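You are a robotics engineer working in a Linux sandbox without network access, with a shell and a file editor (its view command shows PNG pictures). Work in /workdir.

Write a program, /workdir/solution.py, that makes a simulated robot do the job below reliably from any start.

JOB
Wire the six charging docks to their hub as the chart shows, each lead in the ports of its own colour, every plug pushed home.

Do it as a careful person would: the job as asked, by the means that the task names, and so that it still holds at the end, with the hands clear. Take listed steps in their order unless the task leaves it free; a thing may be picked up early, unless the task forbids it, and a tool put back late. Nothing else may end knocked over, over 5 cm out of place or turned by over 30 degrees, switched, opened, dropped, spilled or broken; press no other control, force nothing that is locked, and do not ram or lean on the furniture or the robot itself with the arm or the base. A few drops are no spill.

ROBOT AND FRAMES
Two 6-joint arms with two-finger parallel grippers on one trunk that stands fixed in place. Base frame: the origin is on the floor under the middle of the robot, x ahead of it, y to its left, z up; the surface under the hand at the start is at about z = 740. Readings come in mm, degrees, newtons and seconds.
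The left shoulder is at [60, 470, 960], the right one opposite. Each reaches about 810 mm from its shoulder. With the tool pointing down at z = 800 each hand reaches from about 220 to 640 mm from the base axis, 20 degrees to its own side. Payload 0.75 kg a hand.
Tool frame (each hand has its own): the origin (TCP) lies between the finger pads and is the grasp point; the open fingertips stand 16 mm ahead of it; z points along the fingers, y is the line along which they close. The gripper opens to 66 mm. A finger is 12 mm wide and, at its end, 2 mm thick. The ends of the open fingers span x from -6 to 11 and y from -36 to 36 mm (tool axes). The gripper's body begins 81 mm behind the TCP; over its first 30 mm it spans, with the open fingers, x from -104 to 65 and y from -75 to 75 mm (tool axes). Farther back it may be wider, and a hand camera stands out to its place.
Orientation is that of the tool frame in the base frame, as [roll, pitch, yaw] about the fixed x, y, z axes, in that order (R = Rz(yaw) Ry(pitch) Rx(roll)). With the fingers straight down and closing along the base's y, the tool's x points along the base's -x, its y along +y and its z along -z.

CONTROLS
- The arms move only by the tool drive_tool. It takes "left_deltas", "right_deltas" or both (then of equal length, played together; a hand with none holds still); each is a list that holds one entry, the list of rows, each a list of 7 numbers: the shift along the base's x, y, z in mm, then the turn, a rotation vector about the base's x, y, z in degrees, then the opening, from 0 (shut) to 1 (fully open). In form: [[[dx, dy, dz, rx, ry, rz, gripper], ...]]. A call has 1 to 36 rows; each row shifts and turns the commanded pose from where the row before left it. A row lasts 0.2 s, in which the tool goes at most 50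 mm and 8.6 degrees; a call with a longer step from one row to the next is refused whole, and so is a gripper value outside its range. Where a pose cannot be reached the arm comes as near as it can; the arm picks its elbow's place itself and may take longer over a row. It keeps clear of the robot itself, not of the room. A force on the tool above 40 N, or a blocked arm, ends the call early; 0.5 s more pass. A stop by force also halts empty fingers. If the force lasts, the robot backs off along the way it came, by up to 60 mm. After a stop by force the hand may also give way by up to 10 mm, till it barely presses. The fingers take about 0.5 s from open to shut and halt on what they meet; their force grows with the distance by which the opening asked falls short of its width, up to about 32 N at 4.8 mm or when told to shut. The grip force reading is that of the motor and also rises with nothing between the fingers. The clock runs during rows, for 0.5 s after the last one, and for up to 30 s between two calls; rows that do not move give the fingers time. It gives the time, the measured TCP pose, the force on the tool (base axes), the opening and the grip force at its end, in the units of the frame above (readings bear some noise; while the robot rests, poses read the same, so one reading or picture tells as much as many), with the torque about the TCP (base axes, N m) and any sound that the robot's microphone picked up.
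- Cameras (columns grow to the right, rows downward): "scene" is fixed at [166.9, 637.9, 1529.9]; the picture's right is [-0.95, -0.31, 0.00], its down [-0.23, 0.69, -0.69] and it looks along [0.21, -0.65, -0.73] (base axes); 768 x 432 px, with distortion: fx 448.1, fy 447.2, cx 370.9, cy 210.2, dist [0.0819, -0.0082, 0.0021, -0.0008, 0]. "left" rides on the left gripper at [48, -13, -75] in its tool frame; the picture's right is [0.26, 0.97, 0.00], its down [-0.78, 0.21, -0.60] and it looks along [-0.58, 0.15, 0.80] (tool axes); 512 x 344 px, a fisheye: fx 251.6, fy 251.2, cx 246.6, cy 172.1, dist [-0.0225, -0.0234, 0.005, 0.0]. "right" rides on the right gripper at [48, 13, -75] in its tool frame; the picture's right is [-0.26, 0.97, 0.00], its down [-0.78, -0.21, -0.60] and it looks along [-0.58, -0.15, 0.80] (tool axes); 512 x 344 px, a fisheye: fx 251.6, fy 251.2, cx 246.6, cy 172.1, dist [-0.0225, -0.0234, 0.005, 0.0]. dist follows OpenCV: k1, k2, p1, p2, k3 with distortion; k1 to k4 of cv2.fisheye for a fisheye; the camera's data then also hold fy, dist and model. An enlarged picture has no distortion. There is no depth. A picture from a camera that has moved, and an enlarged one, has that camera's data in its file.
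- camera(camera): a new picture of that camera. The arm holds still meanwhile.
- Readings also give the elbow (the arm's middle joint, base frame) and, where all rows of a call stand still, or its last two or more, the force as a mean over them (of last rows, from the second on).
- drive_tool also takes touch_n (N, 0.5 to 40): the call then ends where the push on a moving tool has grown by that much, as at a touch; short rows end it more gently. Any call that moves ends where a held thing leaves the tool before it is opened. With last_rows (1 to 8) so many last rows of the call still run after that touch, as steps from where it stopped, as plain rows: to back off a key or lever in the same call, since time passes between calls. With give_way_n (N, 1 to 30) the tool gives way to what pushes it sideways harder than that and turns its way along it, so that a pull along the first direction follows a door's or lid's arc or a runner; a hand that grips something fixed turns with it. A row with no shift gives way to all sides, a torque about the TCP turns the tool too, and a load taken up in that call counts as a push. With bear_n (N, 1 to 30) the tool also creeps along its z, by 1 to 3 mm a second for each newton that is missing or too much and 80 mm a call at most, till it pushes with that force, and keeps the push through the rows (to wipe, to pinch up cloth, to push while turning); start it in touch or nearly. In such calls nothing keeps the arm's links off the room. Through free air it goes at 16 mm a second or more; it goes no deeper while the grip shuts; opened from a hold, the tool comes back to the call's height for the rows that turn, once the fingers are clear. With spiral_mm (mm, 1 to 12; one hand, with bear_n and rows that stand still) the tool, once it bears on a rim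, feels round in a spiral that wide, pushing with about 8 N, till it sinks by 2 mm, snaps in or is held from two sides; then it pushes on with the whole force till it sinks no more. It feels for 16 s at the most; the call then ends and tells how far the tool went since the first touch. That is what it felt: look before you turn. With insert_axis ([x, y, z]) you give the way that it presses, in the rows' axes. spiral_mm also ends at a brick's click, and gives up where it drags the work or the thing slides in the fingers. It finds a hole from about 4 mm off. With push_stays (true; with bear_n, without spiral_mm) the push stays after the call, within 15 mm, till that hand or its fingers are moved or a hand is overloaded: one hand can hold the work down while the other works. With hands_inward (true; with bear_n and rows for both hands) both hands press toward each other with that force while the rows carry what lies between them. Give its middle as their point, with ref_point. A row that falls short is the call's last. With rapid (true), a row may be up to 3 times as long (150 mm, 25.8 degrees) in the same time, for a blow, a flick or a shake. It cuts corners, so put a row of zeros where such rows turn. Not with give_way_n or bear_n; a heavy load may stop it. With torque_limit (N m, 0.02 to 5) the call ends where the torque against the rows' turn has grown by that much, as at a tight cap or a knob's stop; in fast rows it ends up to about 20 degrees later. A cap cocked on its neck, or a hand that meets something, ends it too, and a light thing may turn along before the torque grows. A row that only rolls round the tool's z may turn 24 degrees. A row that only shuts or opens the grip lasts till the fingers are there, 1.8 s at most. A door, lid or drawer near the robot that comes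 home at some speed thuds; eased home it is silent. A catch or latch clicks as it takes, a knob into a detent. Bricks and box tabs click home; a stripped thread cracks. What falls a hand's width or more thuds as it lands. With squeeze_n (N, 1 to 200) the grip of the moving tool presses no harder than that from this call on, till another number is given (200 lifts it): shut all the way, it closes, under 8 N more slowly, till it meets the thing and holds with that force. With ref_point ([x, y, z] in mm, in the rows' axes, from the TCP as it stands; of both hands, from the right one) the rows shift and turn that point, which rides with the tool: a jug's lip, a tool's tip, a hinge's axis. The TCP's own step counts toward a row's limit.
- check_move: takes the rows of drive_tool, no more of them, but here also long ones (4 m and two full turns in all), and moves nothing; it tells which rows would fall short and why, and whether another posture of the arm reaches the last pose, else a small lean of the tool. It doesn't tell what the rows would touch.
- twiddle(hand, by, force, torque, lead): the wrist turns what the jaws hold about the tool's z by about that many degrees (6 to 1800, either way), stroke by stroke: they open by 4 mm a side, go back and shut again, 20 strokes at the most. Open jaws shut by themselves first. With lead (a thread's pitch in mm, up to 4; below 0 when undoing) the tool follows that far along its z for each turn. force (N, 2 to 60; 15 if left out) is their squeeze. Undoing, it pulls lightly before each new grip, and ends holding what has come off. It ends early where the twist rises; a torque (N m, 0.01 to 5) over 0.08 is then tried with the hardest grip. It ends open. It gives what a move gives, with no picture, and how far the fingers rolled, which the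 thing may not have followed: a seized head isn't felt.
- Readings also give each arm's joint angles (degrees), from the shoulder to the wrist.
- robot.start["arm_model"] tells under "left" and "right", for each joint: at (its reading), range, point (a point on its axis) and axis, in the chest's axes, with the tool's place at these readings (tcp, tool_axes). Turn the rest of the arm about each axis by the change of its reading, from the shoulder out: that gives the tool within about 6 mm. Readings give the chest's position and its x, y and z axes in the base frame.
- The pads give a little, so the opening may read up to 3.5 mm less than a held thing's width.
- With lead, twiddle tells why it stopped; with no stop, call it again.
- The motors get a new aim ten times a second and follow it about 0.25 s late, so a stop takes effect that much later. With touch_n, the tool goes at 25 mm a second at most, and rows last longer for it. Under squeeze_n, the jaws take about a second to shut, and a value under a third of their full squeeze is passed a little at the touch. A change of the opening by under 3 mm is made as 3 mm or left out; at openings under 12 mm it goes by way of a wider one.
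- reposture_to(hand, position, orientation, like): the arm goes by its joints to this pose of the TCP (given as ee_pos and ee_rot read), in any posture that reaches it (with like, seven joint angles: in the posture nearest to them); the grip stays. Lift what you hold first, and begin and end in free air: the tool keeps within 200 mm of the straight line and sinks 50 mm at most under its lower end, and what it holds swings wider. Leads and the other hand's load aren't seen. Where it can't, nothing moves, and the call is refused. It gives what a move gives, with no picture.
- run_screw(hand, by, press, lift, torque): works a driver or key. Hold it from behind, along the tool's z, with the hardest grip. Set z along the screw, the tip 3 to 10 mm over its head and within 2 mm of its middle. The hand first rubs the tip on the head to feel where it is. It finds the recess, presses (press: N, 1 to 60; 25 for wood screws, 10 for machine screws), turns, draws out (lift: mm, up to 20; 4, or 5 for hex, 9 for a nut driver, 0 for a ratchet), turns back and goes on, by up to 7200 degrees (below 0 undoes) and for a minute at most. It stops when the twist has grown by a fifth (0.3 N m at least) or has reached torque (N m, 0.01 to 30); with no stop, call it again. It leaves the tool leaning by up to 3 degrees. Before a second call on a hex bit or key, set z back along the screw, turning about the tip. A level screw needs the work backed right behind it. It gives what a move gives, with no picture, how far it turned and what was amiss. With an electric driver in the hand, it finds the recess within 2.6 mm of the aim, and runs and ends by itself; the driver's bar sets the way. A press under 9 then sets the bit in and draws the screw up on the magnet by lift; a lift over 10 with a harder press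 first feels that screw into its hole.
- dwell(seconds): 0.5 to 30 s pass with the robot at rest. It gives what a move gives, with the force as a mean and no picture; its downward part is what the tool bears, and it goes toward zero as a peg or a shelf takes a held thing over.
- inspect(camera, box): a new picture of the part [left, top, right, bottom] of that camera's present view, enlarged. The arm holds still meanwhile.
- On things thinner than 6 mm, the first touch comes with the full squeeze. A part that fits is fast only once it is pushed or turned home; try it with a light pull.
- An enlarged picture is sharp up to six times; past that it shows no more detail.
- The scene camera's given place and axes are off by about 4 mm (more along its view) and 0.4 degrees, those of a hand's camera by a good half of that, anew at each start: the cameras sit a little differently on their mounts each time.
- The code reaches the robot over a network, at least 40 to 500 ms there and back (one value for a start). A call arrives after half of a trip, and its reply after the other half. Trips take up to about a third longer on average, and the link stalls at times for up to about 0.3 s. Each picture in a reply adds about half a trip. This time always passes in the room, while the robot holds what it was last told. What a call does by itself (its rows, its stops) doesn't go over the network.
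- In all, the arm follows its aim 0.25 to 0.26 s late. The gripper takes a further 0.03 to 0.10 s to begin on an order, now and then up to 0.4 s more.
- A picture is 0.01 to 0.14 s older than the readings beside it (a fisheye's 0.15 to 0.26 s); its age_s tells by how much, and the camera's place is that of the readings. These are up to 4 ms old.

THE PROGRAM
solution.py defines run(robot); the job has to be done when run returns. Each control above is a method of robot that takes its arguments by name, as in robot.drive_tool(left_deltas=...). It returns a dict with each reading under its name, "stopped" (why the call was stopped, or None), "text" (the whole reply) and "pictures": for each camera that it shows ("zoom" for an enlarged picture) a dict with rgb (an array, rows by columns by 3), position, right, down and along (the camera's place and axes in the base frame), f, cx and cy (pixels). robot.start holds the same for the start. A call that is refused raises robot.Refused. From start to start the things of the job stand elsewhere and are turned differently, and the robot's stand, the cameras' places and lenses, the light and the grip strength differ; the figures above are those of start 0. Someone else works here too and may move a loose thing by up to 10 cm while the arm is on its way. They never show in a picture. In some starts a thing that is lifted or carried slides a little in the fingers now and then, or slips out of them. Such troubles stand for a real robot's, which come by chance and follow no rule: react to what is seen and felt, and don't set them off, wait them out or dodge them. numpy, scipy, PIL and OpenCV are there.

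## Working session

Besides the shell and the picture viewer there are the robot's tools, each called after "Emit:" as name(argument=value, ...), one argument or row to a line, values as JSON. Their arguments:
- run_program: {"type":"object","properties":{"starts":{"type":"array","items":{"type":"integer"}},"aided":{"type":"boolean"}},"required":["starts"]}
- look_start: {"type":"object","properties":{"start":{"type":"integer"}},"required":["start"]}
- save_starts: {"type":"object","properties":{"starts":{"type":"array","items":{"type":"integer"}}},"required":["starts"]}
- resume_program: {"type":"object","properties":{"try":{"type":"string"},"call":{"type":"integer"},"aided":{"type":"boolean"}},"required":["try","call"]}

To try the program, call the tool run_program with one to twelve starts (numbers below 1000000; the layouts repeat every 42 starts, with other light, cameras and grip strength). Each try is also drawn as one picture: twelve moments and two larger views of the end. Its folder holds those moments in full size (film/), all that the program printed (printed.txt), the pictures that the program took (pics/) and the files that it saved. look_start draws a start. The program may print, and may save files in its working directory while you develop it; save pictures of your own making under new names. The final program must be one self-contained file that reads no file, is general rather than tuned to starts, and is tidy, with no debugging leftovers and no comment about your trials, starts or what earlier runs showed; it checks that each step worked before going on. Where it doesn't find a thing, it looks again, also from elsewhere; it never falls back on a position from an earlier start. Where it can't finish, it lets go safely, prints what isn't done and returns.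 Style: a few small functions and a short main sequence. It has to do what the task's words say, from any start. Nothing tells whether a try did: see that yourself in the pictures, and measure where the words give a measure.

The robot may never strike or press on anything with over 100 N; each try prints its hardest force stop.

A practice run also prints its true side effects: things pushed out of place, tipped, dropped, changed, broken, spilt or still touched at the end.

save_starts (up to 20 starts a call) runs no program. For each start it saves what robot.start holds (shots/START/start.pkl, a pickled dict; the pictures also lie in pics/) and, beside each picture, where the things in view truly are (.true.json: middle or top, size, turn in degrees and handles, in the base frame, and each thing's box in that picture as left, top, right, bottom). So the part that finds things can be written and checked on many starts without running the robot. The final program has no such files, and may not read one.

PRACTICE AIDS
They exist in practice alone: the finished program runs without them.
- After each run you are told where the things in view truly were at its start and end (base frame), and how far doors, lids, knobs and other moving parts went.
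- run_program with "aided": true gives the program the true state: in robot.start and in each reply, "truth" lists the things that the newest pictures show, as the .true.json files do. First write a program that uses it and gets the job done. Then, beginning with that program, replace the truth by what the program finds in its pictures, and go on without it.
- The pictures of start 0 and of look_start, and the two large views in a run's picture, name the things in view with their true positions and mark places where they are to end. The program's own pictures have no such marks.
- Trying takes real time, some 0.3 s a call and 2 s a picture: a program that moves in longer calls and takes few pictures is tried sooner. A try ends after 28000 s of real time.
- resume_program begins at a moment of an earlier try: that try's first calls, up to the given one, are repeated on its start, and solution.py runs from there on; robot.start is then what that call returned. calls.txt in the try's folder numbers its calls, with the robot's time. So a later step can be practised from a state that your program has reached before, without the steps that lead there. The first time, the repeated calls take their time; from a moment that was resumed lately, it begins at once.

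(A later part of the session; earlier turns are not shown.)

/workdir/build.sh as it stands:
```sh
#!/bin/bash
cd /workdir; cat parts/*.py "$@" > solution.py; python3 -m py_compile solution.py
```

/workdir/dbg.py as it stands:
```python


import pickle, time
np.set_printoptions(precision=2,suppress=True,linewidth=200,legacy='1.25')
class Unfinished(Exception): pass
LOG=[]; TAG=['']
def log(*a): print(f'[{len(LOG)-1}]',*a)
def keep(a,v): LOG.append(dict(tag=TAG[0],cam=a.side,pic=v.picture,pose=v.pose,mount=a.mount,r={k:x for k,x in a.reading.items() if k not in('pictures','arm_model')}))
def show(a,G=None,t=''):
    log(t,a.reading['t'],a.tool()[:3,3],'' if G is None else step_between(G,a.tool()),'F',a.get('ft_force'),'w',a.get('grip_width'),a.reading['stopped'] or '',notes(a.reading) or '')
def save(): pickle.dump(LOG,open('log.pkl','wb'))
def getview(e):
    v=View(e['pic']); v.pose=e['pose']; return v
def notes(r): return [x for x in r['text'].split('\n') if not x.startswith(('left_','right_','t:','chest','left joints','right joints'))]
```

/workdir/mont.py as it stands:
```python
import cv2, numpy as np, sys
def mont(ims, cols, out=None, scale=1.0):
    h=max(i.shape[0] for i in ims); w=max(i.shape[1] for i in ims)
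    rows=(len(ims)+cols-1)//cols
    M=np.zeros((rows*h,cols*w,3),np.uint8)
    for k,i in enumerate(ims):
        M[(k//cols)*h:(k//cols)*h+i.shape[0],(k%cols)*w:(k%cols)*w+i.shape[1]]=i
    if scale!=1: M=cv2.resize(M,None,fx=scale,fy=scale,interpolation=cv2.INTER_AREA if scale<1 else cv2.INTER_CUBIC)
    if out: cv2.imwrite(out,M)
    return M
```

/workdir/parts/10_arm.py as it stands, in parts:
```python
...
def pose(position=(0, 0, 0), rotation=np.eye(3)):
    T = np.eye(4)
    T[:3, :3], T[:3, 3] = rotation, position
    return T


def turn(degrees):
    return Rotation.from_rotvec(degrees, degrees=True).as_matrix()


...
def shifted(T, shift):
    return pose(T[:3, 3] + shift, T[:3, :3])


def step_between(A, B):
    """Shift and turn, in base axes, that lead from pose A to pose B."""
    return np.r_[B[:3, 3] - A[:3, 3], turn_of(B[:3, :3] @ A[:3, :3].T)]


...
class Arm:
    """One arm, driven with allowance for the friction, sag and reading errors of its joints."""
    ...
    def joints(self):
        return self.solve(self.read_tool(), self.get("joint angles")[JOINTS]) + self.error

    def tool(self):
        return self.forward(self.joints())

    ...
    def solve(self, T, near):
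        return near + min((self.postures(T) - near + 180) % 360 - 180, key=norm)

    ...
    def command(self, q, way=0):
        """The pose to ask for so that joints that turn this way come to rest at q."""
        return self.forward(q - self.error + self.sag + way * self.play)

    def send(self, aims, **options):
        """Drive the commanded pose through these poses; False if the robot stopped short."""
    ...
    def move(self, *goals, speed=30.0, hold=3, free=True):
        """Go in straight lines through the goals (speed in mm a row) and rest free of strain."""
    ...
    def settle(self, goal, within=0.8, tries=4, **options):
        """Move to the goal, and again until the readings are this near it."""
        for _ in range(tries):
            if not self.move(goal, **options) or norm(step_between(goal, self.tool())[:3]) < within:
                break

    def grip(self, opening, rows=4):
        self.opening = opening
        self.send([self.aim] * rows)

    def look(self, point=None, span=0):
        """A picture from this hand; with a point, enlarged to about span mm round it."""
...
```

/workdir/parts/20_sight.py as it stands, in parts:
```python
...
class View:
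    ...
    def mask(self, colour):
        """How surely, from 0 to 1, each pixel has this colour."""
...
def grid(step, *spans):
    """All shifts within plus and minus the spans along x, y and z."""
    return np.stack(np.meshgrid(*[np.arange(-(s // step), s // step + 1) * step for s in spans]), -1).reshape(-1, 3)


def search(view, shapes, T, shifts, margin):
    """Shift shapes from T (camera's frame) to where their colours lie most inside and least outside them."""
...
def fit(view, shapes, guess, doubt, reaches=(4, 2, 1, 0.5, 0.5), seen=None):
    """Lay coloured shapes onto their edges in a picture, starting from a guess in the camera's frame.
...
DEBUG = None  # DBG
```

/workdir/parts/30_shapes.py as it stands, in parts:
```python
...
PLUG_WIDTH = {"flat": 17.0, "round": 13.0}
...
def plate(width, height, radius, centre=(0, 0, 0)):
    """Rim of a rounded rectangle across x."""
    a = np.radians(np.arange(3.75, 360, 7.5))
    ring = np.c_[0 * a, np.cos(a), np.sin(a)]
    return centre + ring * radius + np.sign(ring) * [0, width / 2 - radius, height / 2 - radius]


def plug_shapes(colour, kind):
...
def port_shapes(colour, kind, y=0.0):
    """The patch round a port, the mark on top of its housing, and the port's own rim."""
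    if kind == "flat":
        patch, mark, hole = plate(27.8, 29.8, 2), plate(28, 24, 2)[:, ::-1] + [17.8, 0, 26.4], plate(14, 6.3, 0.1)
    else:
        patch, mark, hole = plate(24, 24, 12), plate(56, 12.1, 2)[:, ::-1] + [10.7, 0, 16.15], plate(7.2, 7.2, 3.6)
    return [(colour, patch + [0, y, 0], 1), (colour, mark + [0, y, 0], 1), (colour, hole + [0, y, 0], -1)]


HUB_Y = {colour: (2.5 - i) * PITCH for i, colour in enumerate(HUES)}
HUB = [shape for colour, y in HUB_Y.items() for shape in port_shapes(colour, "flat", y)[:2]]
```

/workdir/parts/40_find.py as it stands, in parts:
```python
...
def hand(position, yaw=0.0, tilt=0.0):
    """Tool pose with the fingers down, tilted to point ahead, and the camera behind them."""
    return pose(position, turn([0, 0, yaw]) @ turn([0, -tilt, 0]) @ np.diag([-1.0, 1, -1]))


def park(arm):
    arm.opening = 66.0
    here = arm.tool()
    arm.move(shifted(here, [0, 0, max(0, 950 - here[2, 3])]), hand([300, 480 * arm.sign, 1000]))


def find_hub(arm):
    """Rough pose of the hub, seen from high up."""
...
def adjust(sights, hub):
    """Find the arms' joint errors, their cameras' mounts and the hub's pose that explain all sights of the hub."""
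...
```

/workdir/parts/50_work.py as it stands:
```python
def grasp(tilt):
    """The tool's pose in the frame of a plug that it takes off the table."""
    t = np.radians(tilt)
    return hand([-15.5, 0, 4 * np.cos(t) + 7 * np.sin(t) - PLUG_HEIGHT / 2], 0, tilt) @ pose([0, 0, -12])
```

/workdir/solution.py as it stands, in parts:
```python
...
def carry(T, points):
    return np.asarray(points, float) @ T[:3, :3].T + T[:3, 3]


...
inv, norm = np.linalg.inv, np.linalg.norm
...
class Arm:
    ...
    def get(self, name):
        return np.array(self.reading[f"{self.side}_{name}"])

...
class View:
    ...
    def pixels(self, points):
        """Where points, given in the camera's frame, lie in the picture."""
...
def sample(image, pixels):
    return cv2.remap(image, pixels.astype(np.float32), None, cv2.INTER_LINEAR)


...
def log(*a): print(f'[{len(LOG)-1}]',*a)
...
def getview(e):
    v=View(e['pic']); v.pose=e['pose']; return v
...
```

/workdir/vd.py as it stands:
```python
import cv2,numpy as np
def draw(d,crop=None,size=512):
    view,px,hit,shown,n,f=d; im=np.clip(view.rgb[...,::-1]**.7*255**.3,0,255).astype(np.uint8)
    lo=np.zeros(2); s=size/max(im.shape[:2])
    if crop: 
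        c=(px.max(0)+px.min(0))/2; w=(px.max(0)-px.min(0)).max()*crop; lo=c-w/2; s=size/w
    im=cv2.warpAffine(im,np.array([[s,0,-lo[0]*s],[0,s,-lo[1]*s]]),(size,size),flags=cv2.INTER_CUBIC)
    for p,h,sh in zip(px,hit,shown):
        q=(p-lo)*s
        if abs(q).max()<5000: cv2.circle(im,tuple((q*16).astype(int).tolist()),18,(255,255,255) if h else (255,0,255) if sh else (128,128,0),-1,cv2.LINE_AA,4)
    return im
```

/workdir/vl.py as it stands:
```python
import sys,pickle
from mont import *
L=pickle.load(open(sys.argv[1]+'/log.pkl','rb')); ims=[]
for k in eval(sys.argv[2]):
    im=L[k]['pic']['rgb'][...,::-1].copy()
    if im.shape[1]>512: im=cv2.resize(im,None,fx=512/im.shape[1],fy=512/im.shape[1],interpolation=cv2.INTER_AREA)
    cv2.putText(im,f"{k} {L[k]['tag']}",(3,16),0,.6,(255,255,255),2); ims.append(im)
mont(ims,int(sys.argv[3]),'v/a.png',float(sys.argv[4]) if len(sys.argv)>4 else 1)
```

Emit:
run_program(
  starts=[0],
)

```text
start 0: the program ran to its end; ended at 93 s after 51 calls; force stops 0; side effects: none; picture: runs/012_start0/film.png
truly, at the start (base frame, mm): blue lead middle [448.0, 197.0, 744.0]; flat blue plug middle [431.0, 30.0, 746.0], turned 179.0 degrees; round blue plug middle [472.0, 364.0, 746.0], turned -9.0 degrees; yellow lead middle [314.0, 100.0, 742.0]; flat yellow plug middle [314.0, -70.0, 746.0], turned -180.0 degrees; round yellow plug middle [314.0, 269.0, 746.0], turned 0.0 degrees; red lead middle [468.0, 130.0, 744.0]; flat red plug middle [450.0, -40.0, 746.0], turned 175.0 degrees; round red plug middle [483.0, 298.0, 746.0], turned -6.0 degrees; green lead middle [470.0, -379.0, 742.0]; flat green plug middle [450.0, -212.0, 746.0], turned 12.0 degrees; round green plug middle [520.0, -544.0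, 746.0], turned -168.0 degrees; purple lead middle [409.0, -411.0, 742.0]; flat purple plug middle [354.0, -251.0, 746.0], turned 19.0 degrees; round purple plug middle [465.0, -572.0, 746.0], turned -161.0 degrees; orange lead middle [450.0, -276.0, 743.0]
truly, at the end (base frame, mm): blue lead middle [448.0, 197.0, 744.0]; flat blue plug middle [431.0, 30.0, 746.0], turned 179.0 degrees; round blue plug middle [472.0, 364.0, 746.0], turned -9.0 degrees; yellow lead middle [314.0, 100.0, 742.0]; flat yellow plug middle [314.0, -70.0, 746.0], turned -180.0 degrees; round yellow plug middle [314.0, 269.0, 746.0], turned 0.0 degrees; red lead middle [468.0, 130.0, 744.0]; flat red plug middle [450.0, -40.0, 746.0], turned 175.0 degrees; round red plug middle [483.0, 298.0, 746.0], turned -6.0 degrees; green lead middle [470.0, -379.0, 742.0]; flat green plug middle [450.0, -212.0, 746.0], turned 12.0 degrees; round green plug middle [520.0, -544.0, 746.0], turned -168.0 degrees; purple lead middle [409.0, -411.0, 742.0]; flat purple plug middle [354.0, -251.0, 746.0], turned 19.0 degrees; orange lead middle [450.0, -276.0, 743.0]; flat orange plug middle [417.0, -111.0, 746.0], turned 14.0 degrees
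0.41    2.23    0.49    0.75   -0.73   -0.08    0.01   -0.03] 0.8521242301439326
[4] adjust [ 553.18 -102.85   -0.39   -0.     -0.28    0.12    0.42   -0.4     2.23    0.45    0.73   -0.74   -0.1     0.02   -0.02] 0.7981140506977341
[5] adjust [ 552.65 -102.84   -0.31   -0.     -0.22    0.08    0.54   -0.37    2.24    0.29    1.25   -1.03   -0.14    0.     -0.03] 0.7836357642058209
[6] adjust [ 547.53 -106.95   -0.86    0.49   -0.24    0.12    0.54   -0.37    2.2     0.44    1.28   -1.07   -0.14   -0.01   -0.04   -0.87   -0.11    0.14    0.99    0.07    0.47   -0.16    0.07    0.21
    0.02    0.01    0.01] 0.6844691775617776
[7] adjust [ 550.57 -104.31   -0.71    0.18   -0.27    0.18    0.52   -0.41    2.09    0.66    1.4    -0.96   -0.13   -0.04   -0.07   -0.97    0.48   -0.36    0.69   -0.09    0.35   -0.65   -0.57    0.31
   -0.05    0.06    0.08] 0.7681061760958393
[8] adjust [ 550.83 -104.18   -0.78    0.16   -0.28    0.2     0.51   -0.43    2.01    0.74    1.47   -0.89   -0.13   -0.06   -0.09   -0.67    0.72   -0.62    0.66    0.27    0.48   -0.96   -0.88    1.67
   -0.22    0.12    0.13] 0.7993157880637325
[9] adjust [ 555.18 -100.37   -0.43   -0.28   -0.3     0.24    0.5    -0.44    1.96    0.89    1.54   -0.81   -0.12   -0.07   -0.1    -0.69    1.1    -1.02    0.46    0.05    0.45   -0.4    -0.17    3.99
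   -0.22    0.18    0.15] 0.8366201613099544
[10] adjust [ 555.27 -100.29   -0.43   -0.29   -0.3     0.24    0.5    -0.44    1.95    0.89    1.55   -0.8    -0.12   -0.07   -0.1    -0.69    1.07   -1.      0.47    0.01    0.44   -0.42   -0.37    4.11
   -0.26    0.17    0.15] 0.8181123360184902
[11] adjust [555.71 -99.91  -0.38  -0.33  -0.3    0.24   0.5   -0.44   1.96   0.89   1.54  -0.8   -0.12  -0.07  -0.1   -0.68   1.05  -1.04   0.46   0.03   0.4   -0.45  -0.78   4.51  -0.28   0.17   0.15] 0.8042535954148055
[13] dock red 1.0 [ -1.21 176.24   1.18   0.04  -0.13   0.04] [1. 1. 1.]
[14] dock blue 0.95 [ -0.85 345.95   1.76   0.1   -0.02   0.16] [1.   1.   0.91]
[15] dock yellow 0.9 [ -1.59 261.16   1.9    0.04  -0.41   0.06] [1. 1. 1.]
[17] dock purple 0.99 [  -0.04 -260.94    2.41   -0.11    0.15   -0.12] [1.  1.  0.7]
[18] dock green 0.97 [   0.33 -176.11    2.36   -0.09   -0.08   -0.09] [1.  1.  0.7]
[19] dock orange 0.96 [  -1.1  -345.7     2.83   -0.11   -0.13   -0.1 ] [1. 1. 1.]
[19] swing 76.8 [ 333.94 -132.88  996.5 ] [ -6.06  -2.88 -13.5   -1.85   1.77  -0.05] F [-4.9 -4.5 -0.6] w 66.1  
[19] [ 34.12   1.05 114.45  55.69  49.52 -87.42]
```

```bash
cd /workdir && cat > m16.py <<'E'
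from solution import *
from mont import mont
L=pickle.load(open('runs/012_start0/log.pkl','rb')); ims=[]
for n,e in enumerate([e for e in L if 'other' in e][1::2]):
    v=getview(e); T=inv(v.pose)@e['other']
    # rectify onto the tool plane facing the camera
    a,z=np.meshgrid(np.arange(-130,130,.5),np.arange(-220,40,.5))
    P=np.dstack([a,0*a,z]) if n==0 else np.dstack([0*a,a,z])
    im=sample(e['pic']['rgb'][...,::-1].copy(),v.pixels(carry(T,P))); im=(255*(im/255)**.5).astype(np.uint8)
    for g in range(-120,121,20): cv2.line(im,(int((g+130)*2),0),(int((g+130)*2),520),(0,255,255) if g==0 else (0,160,0),1)
    for g in range(-220,40,20): cv2.line(im,(0,int((g+220)*2)),(520,int((g+220)*2)),(0,255,255) if g==0 else (0,160,0),1)
    ims.append(im); print(inv(T)[:3,3])
mont(ims,3,'v/a.png')
E
python3 m16.py
```

```text
[  12.23 -329.67  -34.78]
[-333.55  -18.09   -3.14]
[-334.11  -15.07  -17.  ]
```

View /workdir/v/a.png

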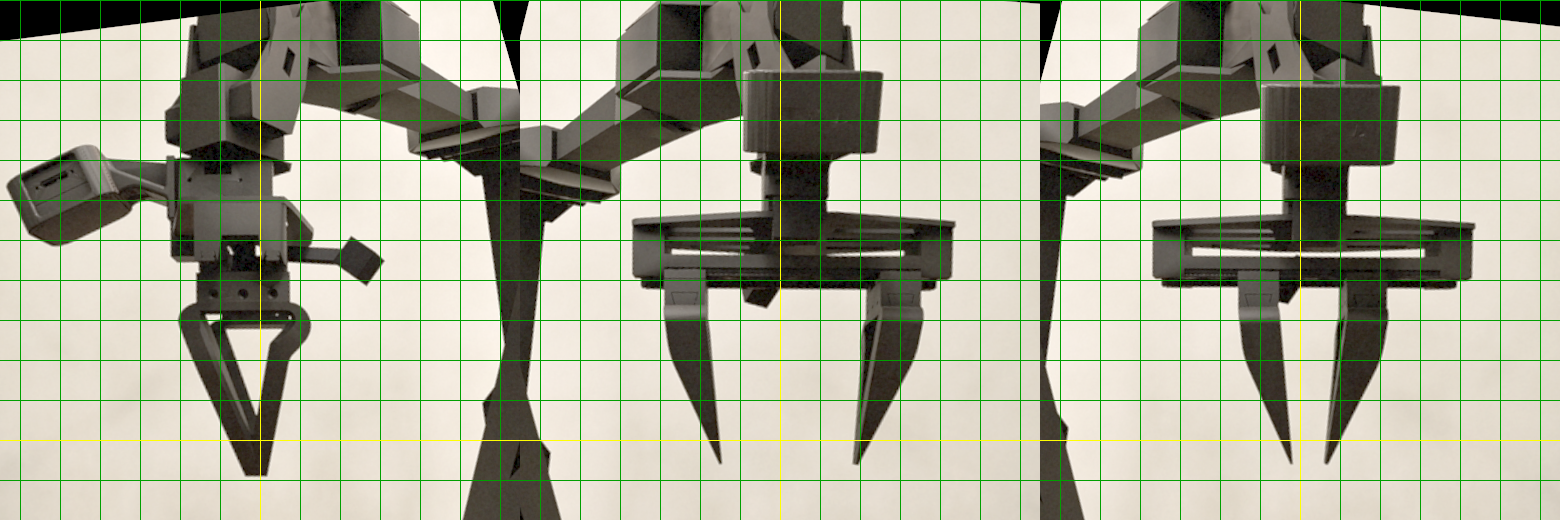

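```bash
cd /workdir
cat > e.py <<'E'
def quick(arm):
    view,T=find_hub(arm); sights={arm:[(view.joints,T)]}; hub=adjust(sights,view.pose@T)
    for x, y, z, yaw, tilt in ((-130, 0, 130, 0, 40), (-110, 70, 70, -25, 25), (-110, -50, 70, 25, 25),(-100, 0, 65, 0, 25), (-60, 0, 150, 0, 10)):
        arm.move(hub @ hand([x, y * arm.sign, z], yaw * arm.sign, tilt))
        view = arm.look(hub[:3, 3], 230)
        _, T = search(view, HUB, inv(view.pose) @ hub, grid(3, 15, 15, 9), 3)
        T, match = fit(view, HUB, T, [10, 10, 10, 3, 3, 3])
        sights[arm].append((view.joints, T)); hub = adjust(sights, hub)
    return hub
def rpy(T): return Rotation.from_matrix(T[:3,:3]).as_euler('xyz',degrees=True)
def pick0(a,c,kind,xy,yaw,tilt):
    P=pose([*xy,746],turn([0,0,yaw]))@pose([15.5,0,0]); sh=plug_shapes(c,kind); a.opening=PLUG_WIDTH[kind]+14
    for h in (70,25):
        a.settle(P@pose([0,0,h])@grasp(tilt),1.5); TAG[0]='hover'; v=a.look(carry(P,[-15,0,0]),70)
        _,T=search(v,sh,inv(v.pose)@P,grid(1.5,12,12,0),1.5); T,q=fit(v,sh,T,[4,4,3,2,2,6]); log('hover',q,step_between(P,v.pose@T)); LOG[-1]['T']=T
        P=v.pose@T; P=pose(P[:3,3],turn([0,0,rpy(P)[2]]))
    G=P@grasp(tilt); a.move(shifted(G,[0,0,6]),shifted(G,[0,0,-1.5]),speed=8,free=False); show(a,G,'down')
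    a.grip(0,5); show(a,G,'shut'); TAG[0]='shut'; a.look(carry(P,[-15,0,0]),60)
    a.move(shifted(G,[0,0,70]),speed=12); show(a,G,'up')
    return inv(a.mount)@inv(grasp(tilt))
def held_seen(a):
    return lambda p,T: ~((p[:,1]*inv(T)[1,3]>0)&(abs(p[:,1])>4.2)&(p[:,0]>-27))
def measure(a,c,kind,held,port,tag):
    TAG[0]=tag; v=a.look(carry(a.tool()@a.mount@held,[5,0,5]),90); sh=plug_shapes(c,kind)
    H,q=fit(v,sh,held,[2,2,2,2,4,2],(3,2,1,.5,.5),held_seen(a))
    T,q2=fit(v,port_shapes(c,kind),inv(v.pose)@port,[4,4,4,1,1,1],(3,2,1,.5,.5))
    log(tag,'held',step_between(np.eye(4),inv(held)@H),q,'port',step_between(port,v.pose@T),q2,'rel',step_between(np.eye(4),inv(T)@H))
    LOG[-1].update(H=H,T=T,key=(c,kind))
    return H,v.pose@T
def run(robot):
    L,R=arms=[Arm(robot,h) for h in ('left','right')]
    try:
        park(L); hub=quick(R); LOG[0]['hub']=hub; a=R
        TAG[0]='side'; a.move(hub@hand([-60,-400,200],0,20),hub@hand([0,-560,120],80,40)); a.look(); a.look(carry(hub,[60,-260,60]),300)
        a.move(hub@hand([-100,-500,200],80,20))
        c,kind='purple','flat'; tilt=25
        held=pick0(a,c,kind,(354,-251),109,tilt); port=hub@pose([0,HUB_Y[c],0])
        goal=lambda d: pose(port[:3,3],hub[:3,:3])@pose([-d,0,0])@inv(held)@inv(a.mount)
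        a.move(shifted(goal(60),[0,0,30]),goal(60)); a.settle(goal(40))
        held,port=measure(a,c,kind,held,port,'A')
        a.settle(goal(22),speed=6); held,port=measure(a,c,kind,held,port,'B')
        a.settle(goal(12),speed=4); held,port=measure(a,c,kind,held,port,'C'); show(a,goal(0))
        for d in (9,6,3,0,-3,-6,-9):
            q=a.solve(goal(d),a.joints()); way=np.sign(q-a.solve(goal(d+5),q)); ok=a.send([a.command(q,way)]*4); show(a,goal(0),f'd={d}')
            measure(a,c,kind,held,port,f'd{d}')
            if not ok: break
        a.move(a.tool(),free=False); show(a,goal(0),'relax'); measure(a,c,kind,held,port,'relax')
        a.grip(26); show(a,goal(0),'open'); measure(a,c,kind,held,port,'open')
        a.move(shifted(a.tool(),[-15,0,40]),speed=8); TAG[0]='after'; a.look(port[:3,3],90)
        a.move(hub@hand([-30,-90,90],0,-10)); a.look(port[:3,3],90)
    finally: save()
E
./build.sh dbg.py e.py
```

```text
(no output)
```

Emit:
run_program(
  starts=[0],
)

```text
start 0: the program ran to its end; ended at 88 s after 61 calls; force stops 0; side effects: none; picture: runs/013_start0/film.png
truly, at the start (base frame, mm): blue lead middle [448.0, 197.0, 744.0]; flat blue plug middle [431.0, 30.0, 746.0], turned 179.0 degrees; round blue plug middle [472.0, 364.0, 746.0], turned -9.0 degrees; yellow lead middle [314.0, 100.0, 742.0]; flat yellow plug middle [314.0, -70.0, 746.0], turned -180.0 degrees; round yellow plug middle [314.0, 269.0, 746.0], turned 0.0 degrees; red lead middle [468.0, 130.0, 744.0]; flat red plug middle [450.0, -40.0, 746.0], turned 175.0 degrees; round red plug middle [483.0, 298.0, 746.0], turned -6.0 degrees; green lead middle [470.0, -379.0, 742.0]; flat green plug middle [450.0, -212.0, 746.0], turned 12.0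 degrees; round green plug middle [520.0, -544.0, 746.0], turned -168.0 degrees; purple lead middle [409.0, -411.0, 742.0]; flat purple plug middle [354.0, -251.0, 746.0], turned 19.0 degrees; round purple plug middle [465.0, -572.0, 746.0], turned -161.0 degrees; orange lead middle [450.0, -276.0, 743.0]
truly, at the end (base frame, mm): blue lead middle [448.0, 197.0, 744.0]; flat blue plug middle [431.0, 30.0, 746.0], turned 179.0 degrees; yellow lead middle [314.0, 100.0, 742.0]; flat yellow plug middle [314.0, -70.0, 746.0], turned -180.0 degrees; round yellow plug middle [314.0, 269.0, 746.0], turned 0.0 degrees; red lead middle [468.0, 130.0, 744.0]; flat red plug middle [450.0, -40.0, 746.0], turned 175.0 degrees; round red plug middle [483.0, 298.0, 746.0], turned -6.0 degrees; green lead middle [470.0, -379.0, 742.0]; flat green plug middle [450.0, -212.0, 746.0], turned 12.0 degrees; round green plug middle [520.0, -544.0, 746.0], turned -168.0 degrees; purple lead middle [438.0, -306.0, 748.0]; flat purple plug middle [523.0, -176.0, 748.0], turned -67.0 degrees; round purple plug middle [439.0, -472.0, 746.0], turned -170.0 degrees; orange lead middle [450.0, -276.0, 743.0]; flat orange plug middle [417.0, -111.0, 746.0], turned 14.0 degrees
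.24] F [-3.6 -2.9 -1.2] w 15.7  
[13] d=9 69.7 [ 519.44 -182.88  779.24] [-9.95 -0.11 -0.68  0.45  0.03  0.24] F [-5.3 -4.3  1.1] w 15.7  
[14] d9 held [-0.09  0.08 -0.01  0.09 -0.27  0.02] [0.15 0.07] port [ 0.44 -0.15 -0.7  -0.1   0.78  0.07] [0.38 0.28 0.55] rel [-10.56   0.08  -0.12   0.72  -0.52   0.29]
[14] d=6 71.3 [ 522.52 -183.6   779.61] [-6.86 -0.84 -0.31  0.37  0.03  0.2 ] F [-6.  -4.   1.5] w 15.7  
[15] d6 held [-0.22 -0.21  0.1   0.   -0.88 -0.24] [0.1 0.1] port [ 2.38 -0.34 -1.34 -0.2   0.18  0.22] [0.31 0.34 0.42] rel [-9.25 -0.57  0.89  0.7  -0.53 -0.09]
[15] d=3 72.9 [ 522.97 -182.82  777.68] [-6.41 -0.05 -2.24  0.27  0.43  0.16] F [-11.1  -5.    3.1] w 15.7  
[16] d3 held [-0.2  -0.23  0.05 -0.26 -0.82 -0.26] [0.17 0.1 ] port [ 0.26 -0.16 -0.75 -0.09  0.84 -0.03] [0.35 0.3  0.57] rel [-6.92 -0.   -1.53  0.21 -0.76  0.09]
[16] d=0 74.5 [ 523.43 -181.63  776.45] [-5.96  1.14 -3.47  0.17  0.83  0.12] F [-14.9  -5.    4.6] w 15.7  
[17] d0 held [-0.26  0.12  0.09 -0.24 -0.89  0.1 ] [0.18 0.07] port [ 0.5   0.08 -1.01 -0.07  0.81 -0.04] [0.44 0.27 0.68] rel [-7.1   1.35 -2.95  0.16 -0.39  0.4 ]
[17] d=-3 76.1 [ 523.5  -181.33  776.24] [-5.88  1.44 -3.69  0.08  1.13 -0.02] F [-20.4  -8.1   7.4] w 15.7  
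[18] d-3 held [-0.26 -0.19  0.19 -0.34 -1.08 -0.27] [0.18 0.1 ] port [ 0.7  -0.13 -1.04 -0.11  0.82 -0.07] [0.46 0.28 0.68] rel [-7.11  1.23 -3.04 -0.05 -0.26 -0.15]
[18] d=-6 77.7 [ 523.74 -179.65  773.69] [-5.65  3.12 -6.23 -0.11  1.43 -0.1 ] F [-23.3  -8.    6.4] w 15.7  
[19] d-6 held [-0.28  0.05  0.62  0.1  -1.73  0.02] [0.17 0.1 ] port [ 0.18 -0.17 -1.01 -0.03  0.1   0.13] [0.38 0.12 0.85] rel [-6.57  3.12 -5.46  0.16  0.04 -0.1 ]
[19] d=-9 79.3 [ 524.08 -178.37  771.25] [-5.3   4.39 -8.67 -0.3   1.82  0.02] F [-27.1  -8.4   7.3] w 15.7  
[20] d-9 held [-0.33 -0.19 -0.18 -0.04 -0.78 -0.18] [0.07 0.07] port [ 0.33  0.12 -1.05 -0.06 -0.07  0.1 ] [0.4  0.06 0.97] rel [-6.69  3.91 -8.66 -0.19  1.59 -0.1 ]
[20] relax 81.1 [ 523.68 -177.87  771.25] [-5.71  4.9  -8.67 -0.3   1.72 -0.08] F [0.6 1.9 0.4] w 15.7  
[21] relax held [-0.31  0.13 -0.35 -0.07 -0.44  0.12] [0.07 0.07] port [ 0.27  0.1  -0.71 -0.04 -0.09  0.09] [0.38 0.04 0.88] rel [-6.88  4.68 -9.02 -0.26  1.86  0.07]
[21] open 82.7 [ 523.68 -177.87  771.35] [-5.71  4.9  -8.57 -0.3   1.82 -0.08] F [-2.7 -2.8  0.8] w 25.8  
[22] open held [-0.02  0.87 -0.26  0.01 -0.7  -0.55] [0.  0.1] port [-0.77  0.17 -0.31  0.02  0.32  0.09] [0.9  0.02 0.95] rel [-5.44  5.37 -9.28 -0.24  1.23 -0.65]
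```

```bash
cd /workdir && grep -v adjust runs/013_start0/printed.txt | cut -c1-230 | head -12; python3 vl.py runs/013_start0 "[8,9,10,11,13,15,17,22]" 4 0.75
```

```text
[8] hover [0.85 0.32] [ 1.03 -0.09  0.93  1.11 -1.95  0.28]
[9] hover [0.92 0.24] [ 1.18 -0.38  0.28  1.07  0.64 -0.2 ]
[9] down 45.0 [ 356.24 -257.1   756.45] [-1.66 -0.83 -2.21 -0.25  0.32 -0.07] F [-2.1 -0.2  0. ] w 31.0  
[9] shut 46.8 [ 356.73 -256.99  756.55] [-1.16 -0.73 -2.11 -0.31  0.2  -0.01] F [-0.1 -0.7  0.3] w 15.7  
[10] up 49.8 [ 357.5  -255.48  828.49] [-0.39  0.78 69.83  0.27  0.14 -0.09] F [-1.9 -0.2 -1.7] w 15.7  
[11] A held [ 0.33 -0.3   0.4   0.02  0.68  0.05] [0.01 0.1 ] port [-0.28 -0.01  0.35 -0.1  -0.18  0.  ] [0.6  0.01 0.72] rel [-38.52  -1.04  -0.01   0.22   0.65  -0.05]
[12] B held [ 0.36 -0.01  0.5  -0.11  0.59 -0.03] [0.1 0.1] port [-0.36  0.02 -0.13 -0.03 -0.23 -0.12] [0.64 0.11 0.97] rel [-20.76   0.09   0.6    0.11   0.87   0.2 ]
[13] C held [ 0.06  0.03  0.9   0.64 -1.26  0.05] [0.17 0.1 ] port [ 0.89  0.27  0.04  0.04 -0.04  0.02] [0.42 0.12 0.53] rel [-12.84   0.19   1.08   0.62  -0.84   0.36]
[13]  68.0 [ 515.9  -182.56  780.09] [-13.48   0.21   0.17   0.47  -1.28   0.24] F [-3.6 -2.9 -1.2] w 15.7  
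[13] d=9 69.7 [ 519.44 -182.88  779.24] [-9.95 -0.11 -0.68  0.45  0.03  0.24] F [-5.3 -4.3  1.1] w 15.7  
[14] d9 held [-0.09  0.08 -0.01  0.09 -0.27  0.02] [0.15 0.07] port [ 0.44 -0.15 -0.7  -0.1   0.78  0.07] [0.38 0.28 0.55] rel [-10.56   0.08  -0.12   0.72  -0.52   0.29]
[14] d=6 71.3 [ 522.52 -183.6   779.61] [-6.86 -0.84 -0.31  0.37  0.03  0.2 ] F [-6.  -4.   1.5] w 15.7  
```

View /workdir/v/a.png

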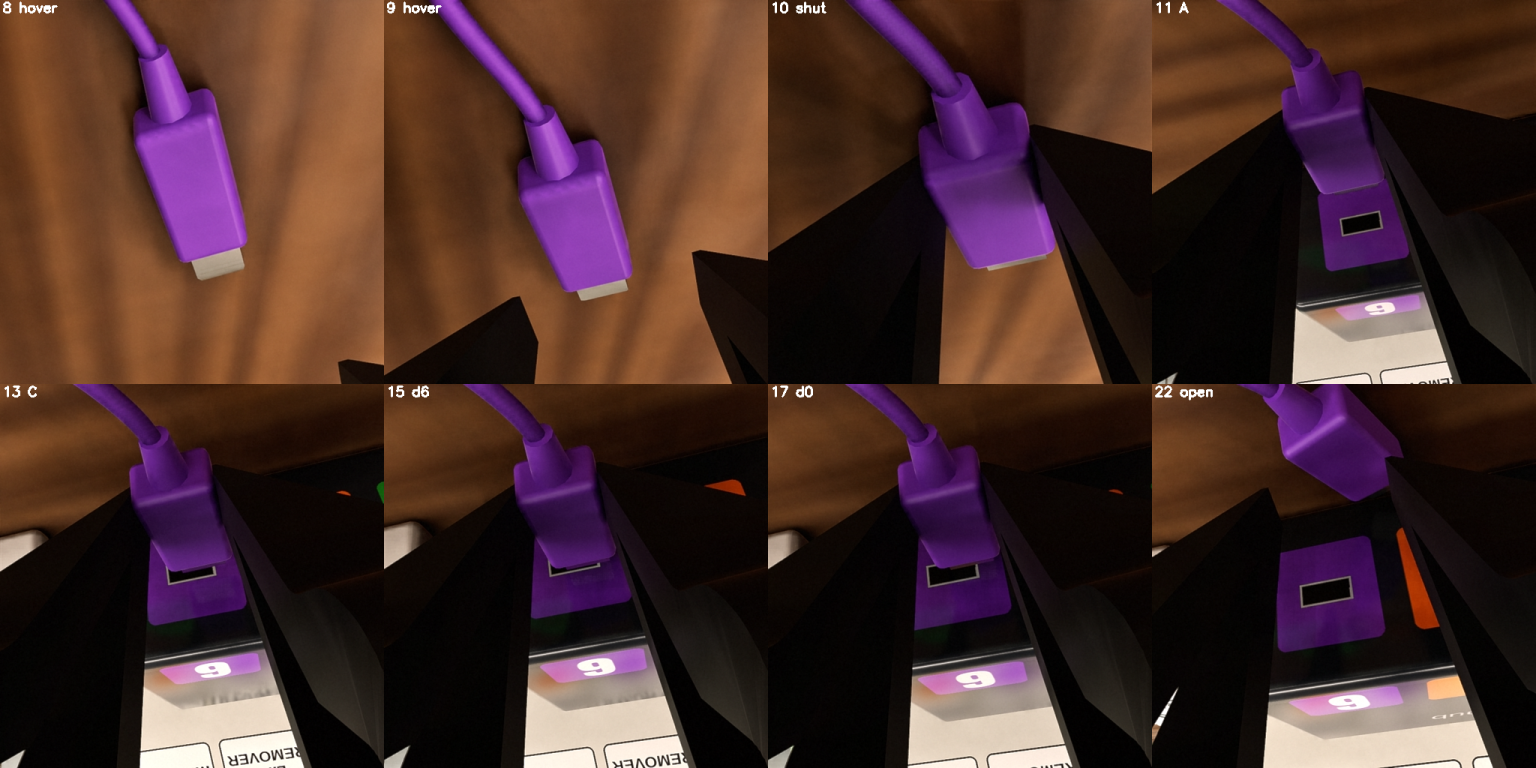

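```bash
cd /workdir && cat > m17.py <<'E'
from ba import *
from mont import mont
from vd import draw
L=pickle.load(open('runs/013_start0/log.pkl','rb')); ims=[]; S.DEBUG=[]
for i in (11,13,17):
    e=L[i]; v=getview(e); c,kind=e['key']
    H,q=fit(v,plug_shapes(c,kind),e['H'],[2,2,2,2,4,2],(3,2,1,.5,.5),held_seen(None)); ims.append(draw(S.DEBUG[-1],1.5,384))
    ims.append(cv2.resize((np.dstack([v.mask(c)]*3)*255).astype(np.uint8),(384,384)))
    px=v.pixels(carry(H,[[-15,0,6],[-25,0,6],[-30,6,0],[-5,0,6]])).astype(int); print([v.hsv[y,x] for x,y in px])
mont(ims,4,'v/a.png')
E
python3 m17.py
```

```text
[array([280.72,   0.68,   0.3 ], dtype=float32), array([280.54,   0.72,   0.22], dtype=float32), array([282.07,   0.86,   0.26], dtype=float32), array([279.11,   0.68,   0.49], dtype=float32)]
[array([279.42,   0.7 ,   0.3 ], dtype=float32), array([278.73,   0.76,   0.24], dtype=float32), array([280.19,   0.87,   0.28], dtype=float32), array([278.05,   0.71,   0.51], dtype=float32)]
[array([280.21,   0.81,   0.25], dtype=float32), array([278.78,   0.82,   0.23], dtype=float32), array([281.45,   0.87,   0.25], dtype=float32), array([277.9 ,   0.77,   0.43], dtype=float32)]
```

View /workdir/v/a.png

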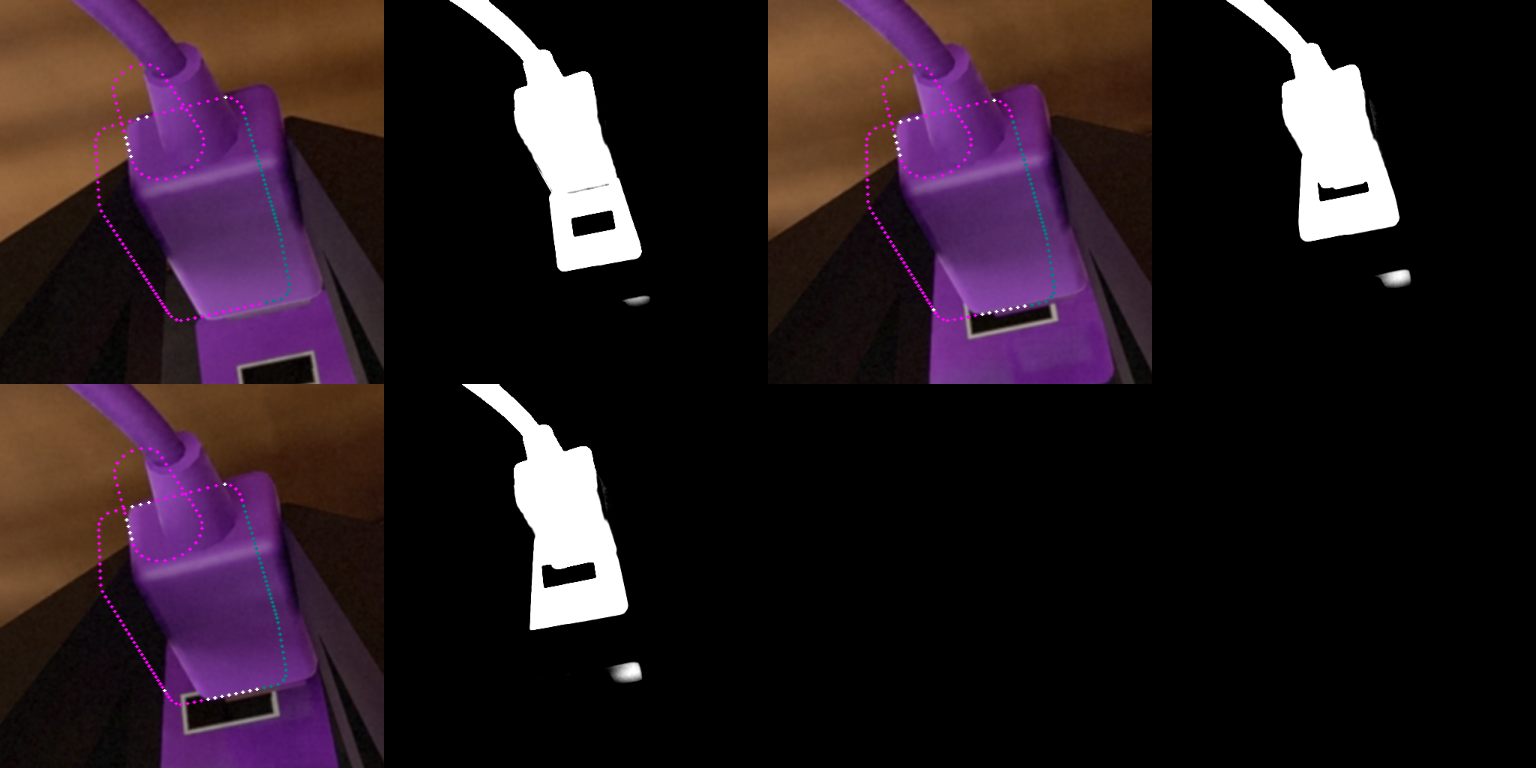

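```bash
cd /workdir && grep adjust runs/013_start0/printed.txt | tail -1; cat > m17.py <<'E'
from ba import *
from mont import mont
from vd import draw
L=pickle.load(open('runs/013_start0/log.pkl','rb')); ims=[]; S.DEBUG=[]
c,kind='purple','flat'; sh=plug_shapes(c,kind); H0=inv(L[10]['mount'])@inv(grasp(25))
for i in (9,10,11,12,13,14,15,16,17,19):
    e=L[i]; v=getview(e)
    if i==9: H,q=fit(v,sh,e['T'],[3,3,3,3,3,3],(2,1,.5,.5)); ims.append(draw(S.DEBUG[-1],1.3,384)); continue
    if i==10: _,H=search(v,sh,H0,grid(1,6,6,6),1.2)
    H,q=fit(v,sh,H,[2,2,2,2,4,2] if i<12 else [.5,.2,.5,.5,1.5,.5],(2,1,.5,.5),None); 
    if i in(10,11,13): ims.append(draw(S.DEBUG[-1],1.3,384))
    s=''
    if i>10:
        T,q2=fit(v,port_shapes(c,kind),e['T'],[2,2,2,.3,.3,.3],(1,.5,.5)); s=(q2,step_between(np.eye(4),inv(T)@H),v.pose[:3,:3]@T[:3,3]+v.pose[:3,3])
        if i in(11,12,13,15): ims.append(draw(S.DEBUG[-1],1.3,384))
    print(i,step_between(np.eye(4),inv(H0)@H),q,*s)
mont(ims,4,'v/a.png')
E
python3 m17.py
```

```text
[5] adjust [551.15 -93.6   -0.43   0.01   1.34  -1.38   0.33   0.18   1.08   0.73  -0.66   2.95  -0.28   0.17   0.1 ] 0.7940189884415827
10 [ 1.26  3.75  1.71  0.2  -2.68  0.17] [0.65 0.24]
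11 [ 1.28  3.75  1.98 -0.31 -3.69  0.58] [0.45 0.24] [0.6  0.01 0.7 ] [-37.53   3.     1.58  -0.11  -3.71   0.48] [ 550.16 -183.61  770.36]
12 [ 1.25  3.74  2.07 -0.3  -3.75  0.55] [0.34 0.27] [0.64 0.1  0.97] [-20.23   4.13   1.8   -0.09  -4.13   0.73] [ 549.83 -183.59  770.22]
13 [ 1.25  3.78  1.8  -0.26 -3.22  0.52] [0.42 0.24] [0.42 0.12 0.55] [-12.4    4.25   1.1   -0.19  -4.07   0.8 ] [ 550.74 -183.32  770.26]
14 [ 1.36  3.84  1.79 -0.27 -3.15  0.51] [0.39 0.2 ] [0.38 0.28 0.55] [-9.8   4.12 -0.15 -0.2  -3.47  0.71] [ 551.07 -183.46  769.6 ]
15 [ 1.43  3.88  1.56 -0.24 -2.88  0.55] [0.32 0.2 ] [0.3  0.34 0.45] [-7.97  3.8   0.43 -0.08 -2.63  0.64] [ 552.7  -183.66  769.06]
16 [ 1.47  3.87  1.49 -0.24 -2.72  0.55] [0.42 0.2 ] [0.35 0.3  0.57] [-6.01  4.38 -1.9  -0.31 -2.72  0.84] [ 550.96 -183.48  769.53]
17 [ 1.51  3.89  1.48 -0.24 -2.84  0.6 ] [0.41 0.2 ] [0.44 0.27 0.68] [-6.07  5.39 -3.39 -0.39 -2.4   0.84] [ 551.17 -183.24  769.27]
19 [ 1.69  3.9   1.48 -0.24 -3.27  0.32] [0.35 0.17] [0.38 0.12 0.85] [-5.39  7.24 -6.46 -0.72 -1.52  0.15] [ 550.92 -183.49  769.25]
```

View /workdir/v/a.png

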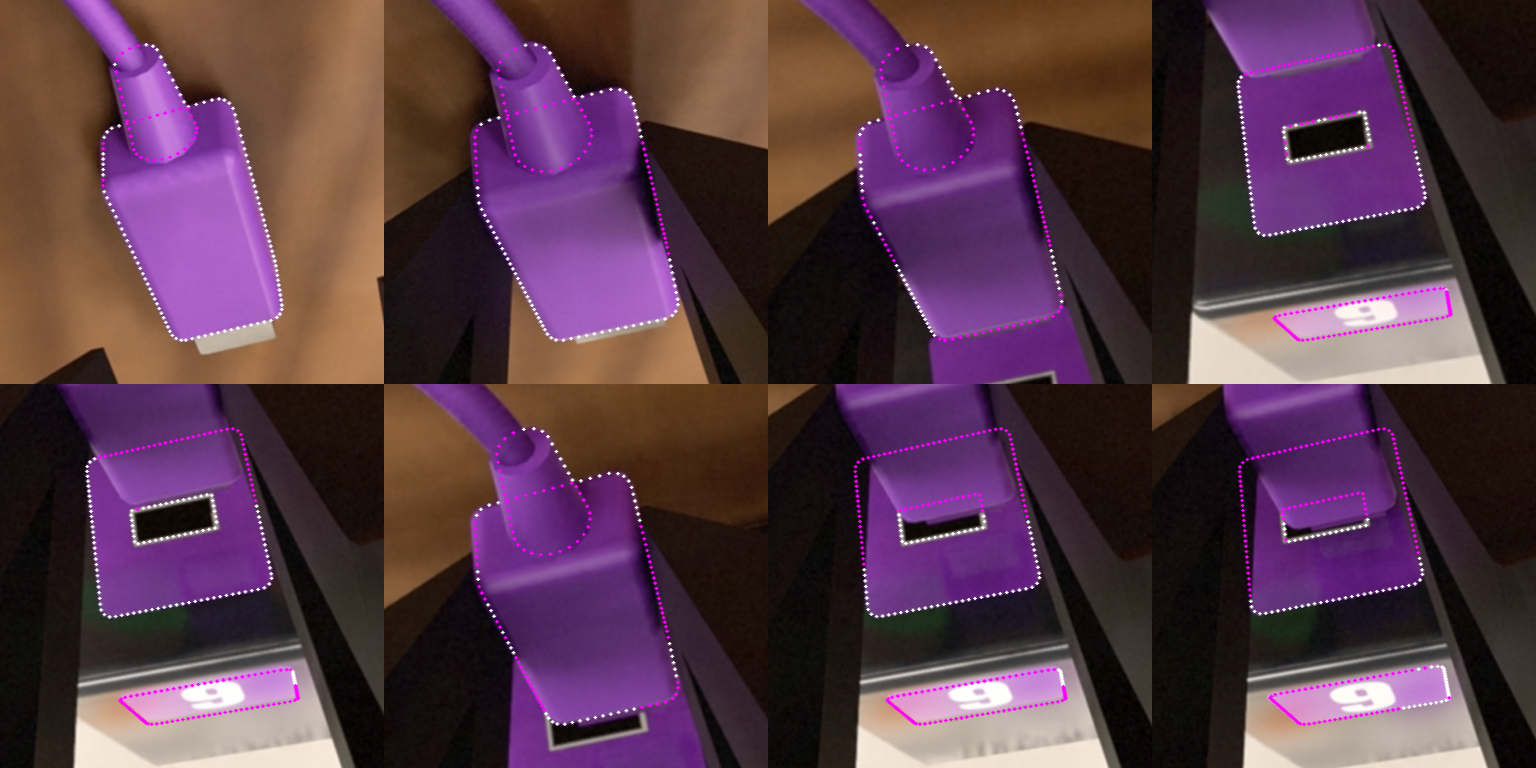

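```bash
cd /workdir
python3 - <<'E'
s=open('/workdir/e.py').read()
a=s.index("def measure"); 
s=s[:a]+'''def inhand(a,c,kind,held):
    TAG[0]='held'; v=a.look(carry(a.tool()@a.mount@held,[-18,0,0]),55); sh=plug_shapes(c,kind)
    _,H=search(v,sh,held,grid(1,6,6,6),1.2); H,q=fit(v,sh,H,[2,2,2,1,2,1],(2,1,.5,.5),held_seen(a))
    log('held',step_between(np.eye(4),inv(held)@H),q); LOG[-1].update(H=H,key=(c,kind)); return H
def measure(a,c,kind,held,port,tag):
    TAG[0]=tag; v=a.look(carry(a.tool()@a.mount@held,[5,0,5]),90)
    T,q2=fit(v,port_shapes(c,kind),inv(v.pose)@port,[4,4,4,.3,.3,.3],(3,2,1,.5,.5))
    log(tag,'port',step_between(port,v.pose@T)[:3],q2,'rel',step_between(np.eye(4),inv(T)@held))
    LOG[-1].update(H=held,T=T,key=(c,kind))
    return pose((v.pose@T)[:3,3],port[:3,:3])
ST=[]
def run(robot):
    L,R=arms=[Arm(robot,h) for h in ('left','right')]
    try:
        park(L); hub=quick(R); LOG[0]['hub']=hub; a=R; LOG[0]['st']=ST
        c,kind='purple','flat'; tilt=25
        held=pick0(a,c,kind,(354,-251),109,tilt); held=inhand(a,c,kind,held); port=hub@pose([0,HUB_Y[c],0])
        goal=lambda d,y=0,z=0: port@pose([-d,y,z])@inv(held)@inv(a.mount)
        rel=lambda: step_between(np.eye(4),inv(port)@a.tool()@a.mount@held)
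        a.move(shifted(goal(60),[0,0,30]),goal(60)); held=inhand(a,c,kind,held); a.settle(goal(40))
        port=measure(a,c,kind,held,port,'A')
        a.settle(goal(22),speed=6); port=measure(a,c,kind,held,port,'B')
        def push(ds,y,z):
            for d in ds:
                q=a.solve(goal(d,y,z),a.joints()); way=np.sign(q-a.solve(goal(d+5,y,z),q)); ok=a.send([a.command(q,way)]*4)
                ST.append((q,a.joints(),a.get('ft_force'),a.get('torque'),way)); 
                if d in ds[-1:] or len(ds)>4: log(f'y{y} z{z} d{d}',rel(),a.get('ft_force'),notes(a.reading) or '')
                if not ok: break
        for y,z in ((0,-3),(0,-2),(0,-1),(0,4),(0,3),(0,2),(0,1),(2.5,1),(-2.5,1),(1.5,1),(-1.5,1),(0,0)):
            a.move(goal(20,y,z),speed=4); a.move(goal(13,y,z),speed=3); r=rel(); log('   from',r[:3]); push((10,7,4.5),y,z)
        a.move(goal(20,0,1),speed=4); held=inhand(a,c,kind,held); a.move(goal(13,0,1),speed=3)
        push((10,8,6,4,2,0,-2,-4,-6,-8,-10,-12),0,1); measure(a,c,kind,held,port,'pushed')
        a.move(a.tool(),free=False); log('relax',rel(),a.get('ft_force')); measure(a,c,kind,held,port,'relax'); inhand(a,c,kind,held)
        a.grip(26); measure(a,c,kind,held,port,'open'); inhand(a,c,kind,held)
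        a.move(shifted(a.tool(),[-15,0,40]),speed=8); TAG[0]='after'; a.look(port[:3,3],90)
        a.move(hub@hand([-30,-90,90],0,-10)); a.look(port[:3,3],90)
    finally: save()
'''
open('/workdir/e.py','w').write(s)
p='/workdir/parts/30_shapes.py'; s=open(p).read().replace("plate(27.8, 29.8, 2)","plate(28, 30, 2)"); open(p,'w').write(s)
E
./build.sh dbg.py e.py; cat > m18.py <<'E'
from solution import *
from mont import mont
L=pickle.load(open('runs/013_start0/log.pkl','rb')); hub=L[0]['hub']; ims=[]
for y0 in (-346,-261,-176):
    v=getview(L[7]); x,z=np.meshgrid(np.arange(-40,160,.5),np.arange(200,-40,-.5)); P=np.dstack([x,0*x+y0,z])
    im=sample(L[7]['pic']['rgb'][...,::-1].copy(),v.pixels(carry(inv(v.pose)@hub,P)))
    for g in range(-40,160,20): cv2.line(im,(int((g+40)*2),0),(int((g+40)*2),520),(0,255,255) if g==0 else (0,160,0),1)
    for g in range(-40,200,20): cv2.line(im,(0,int((200-g)*2)),(520,int((200-g)*2)),(0,255,255) if g==0 else (0,160,0),1)
    ims.append(im)
print(carry(inv(hub),v.pose[:3,3])); mont(ims,3,'v/a.png')
E
python3 m18.py
```

```text
[ -25.14 -640.61  144.76]
```

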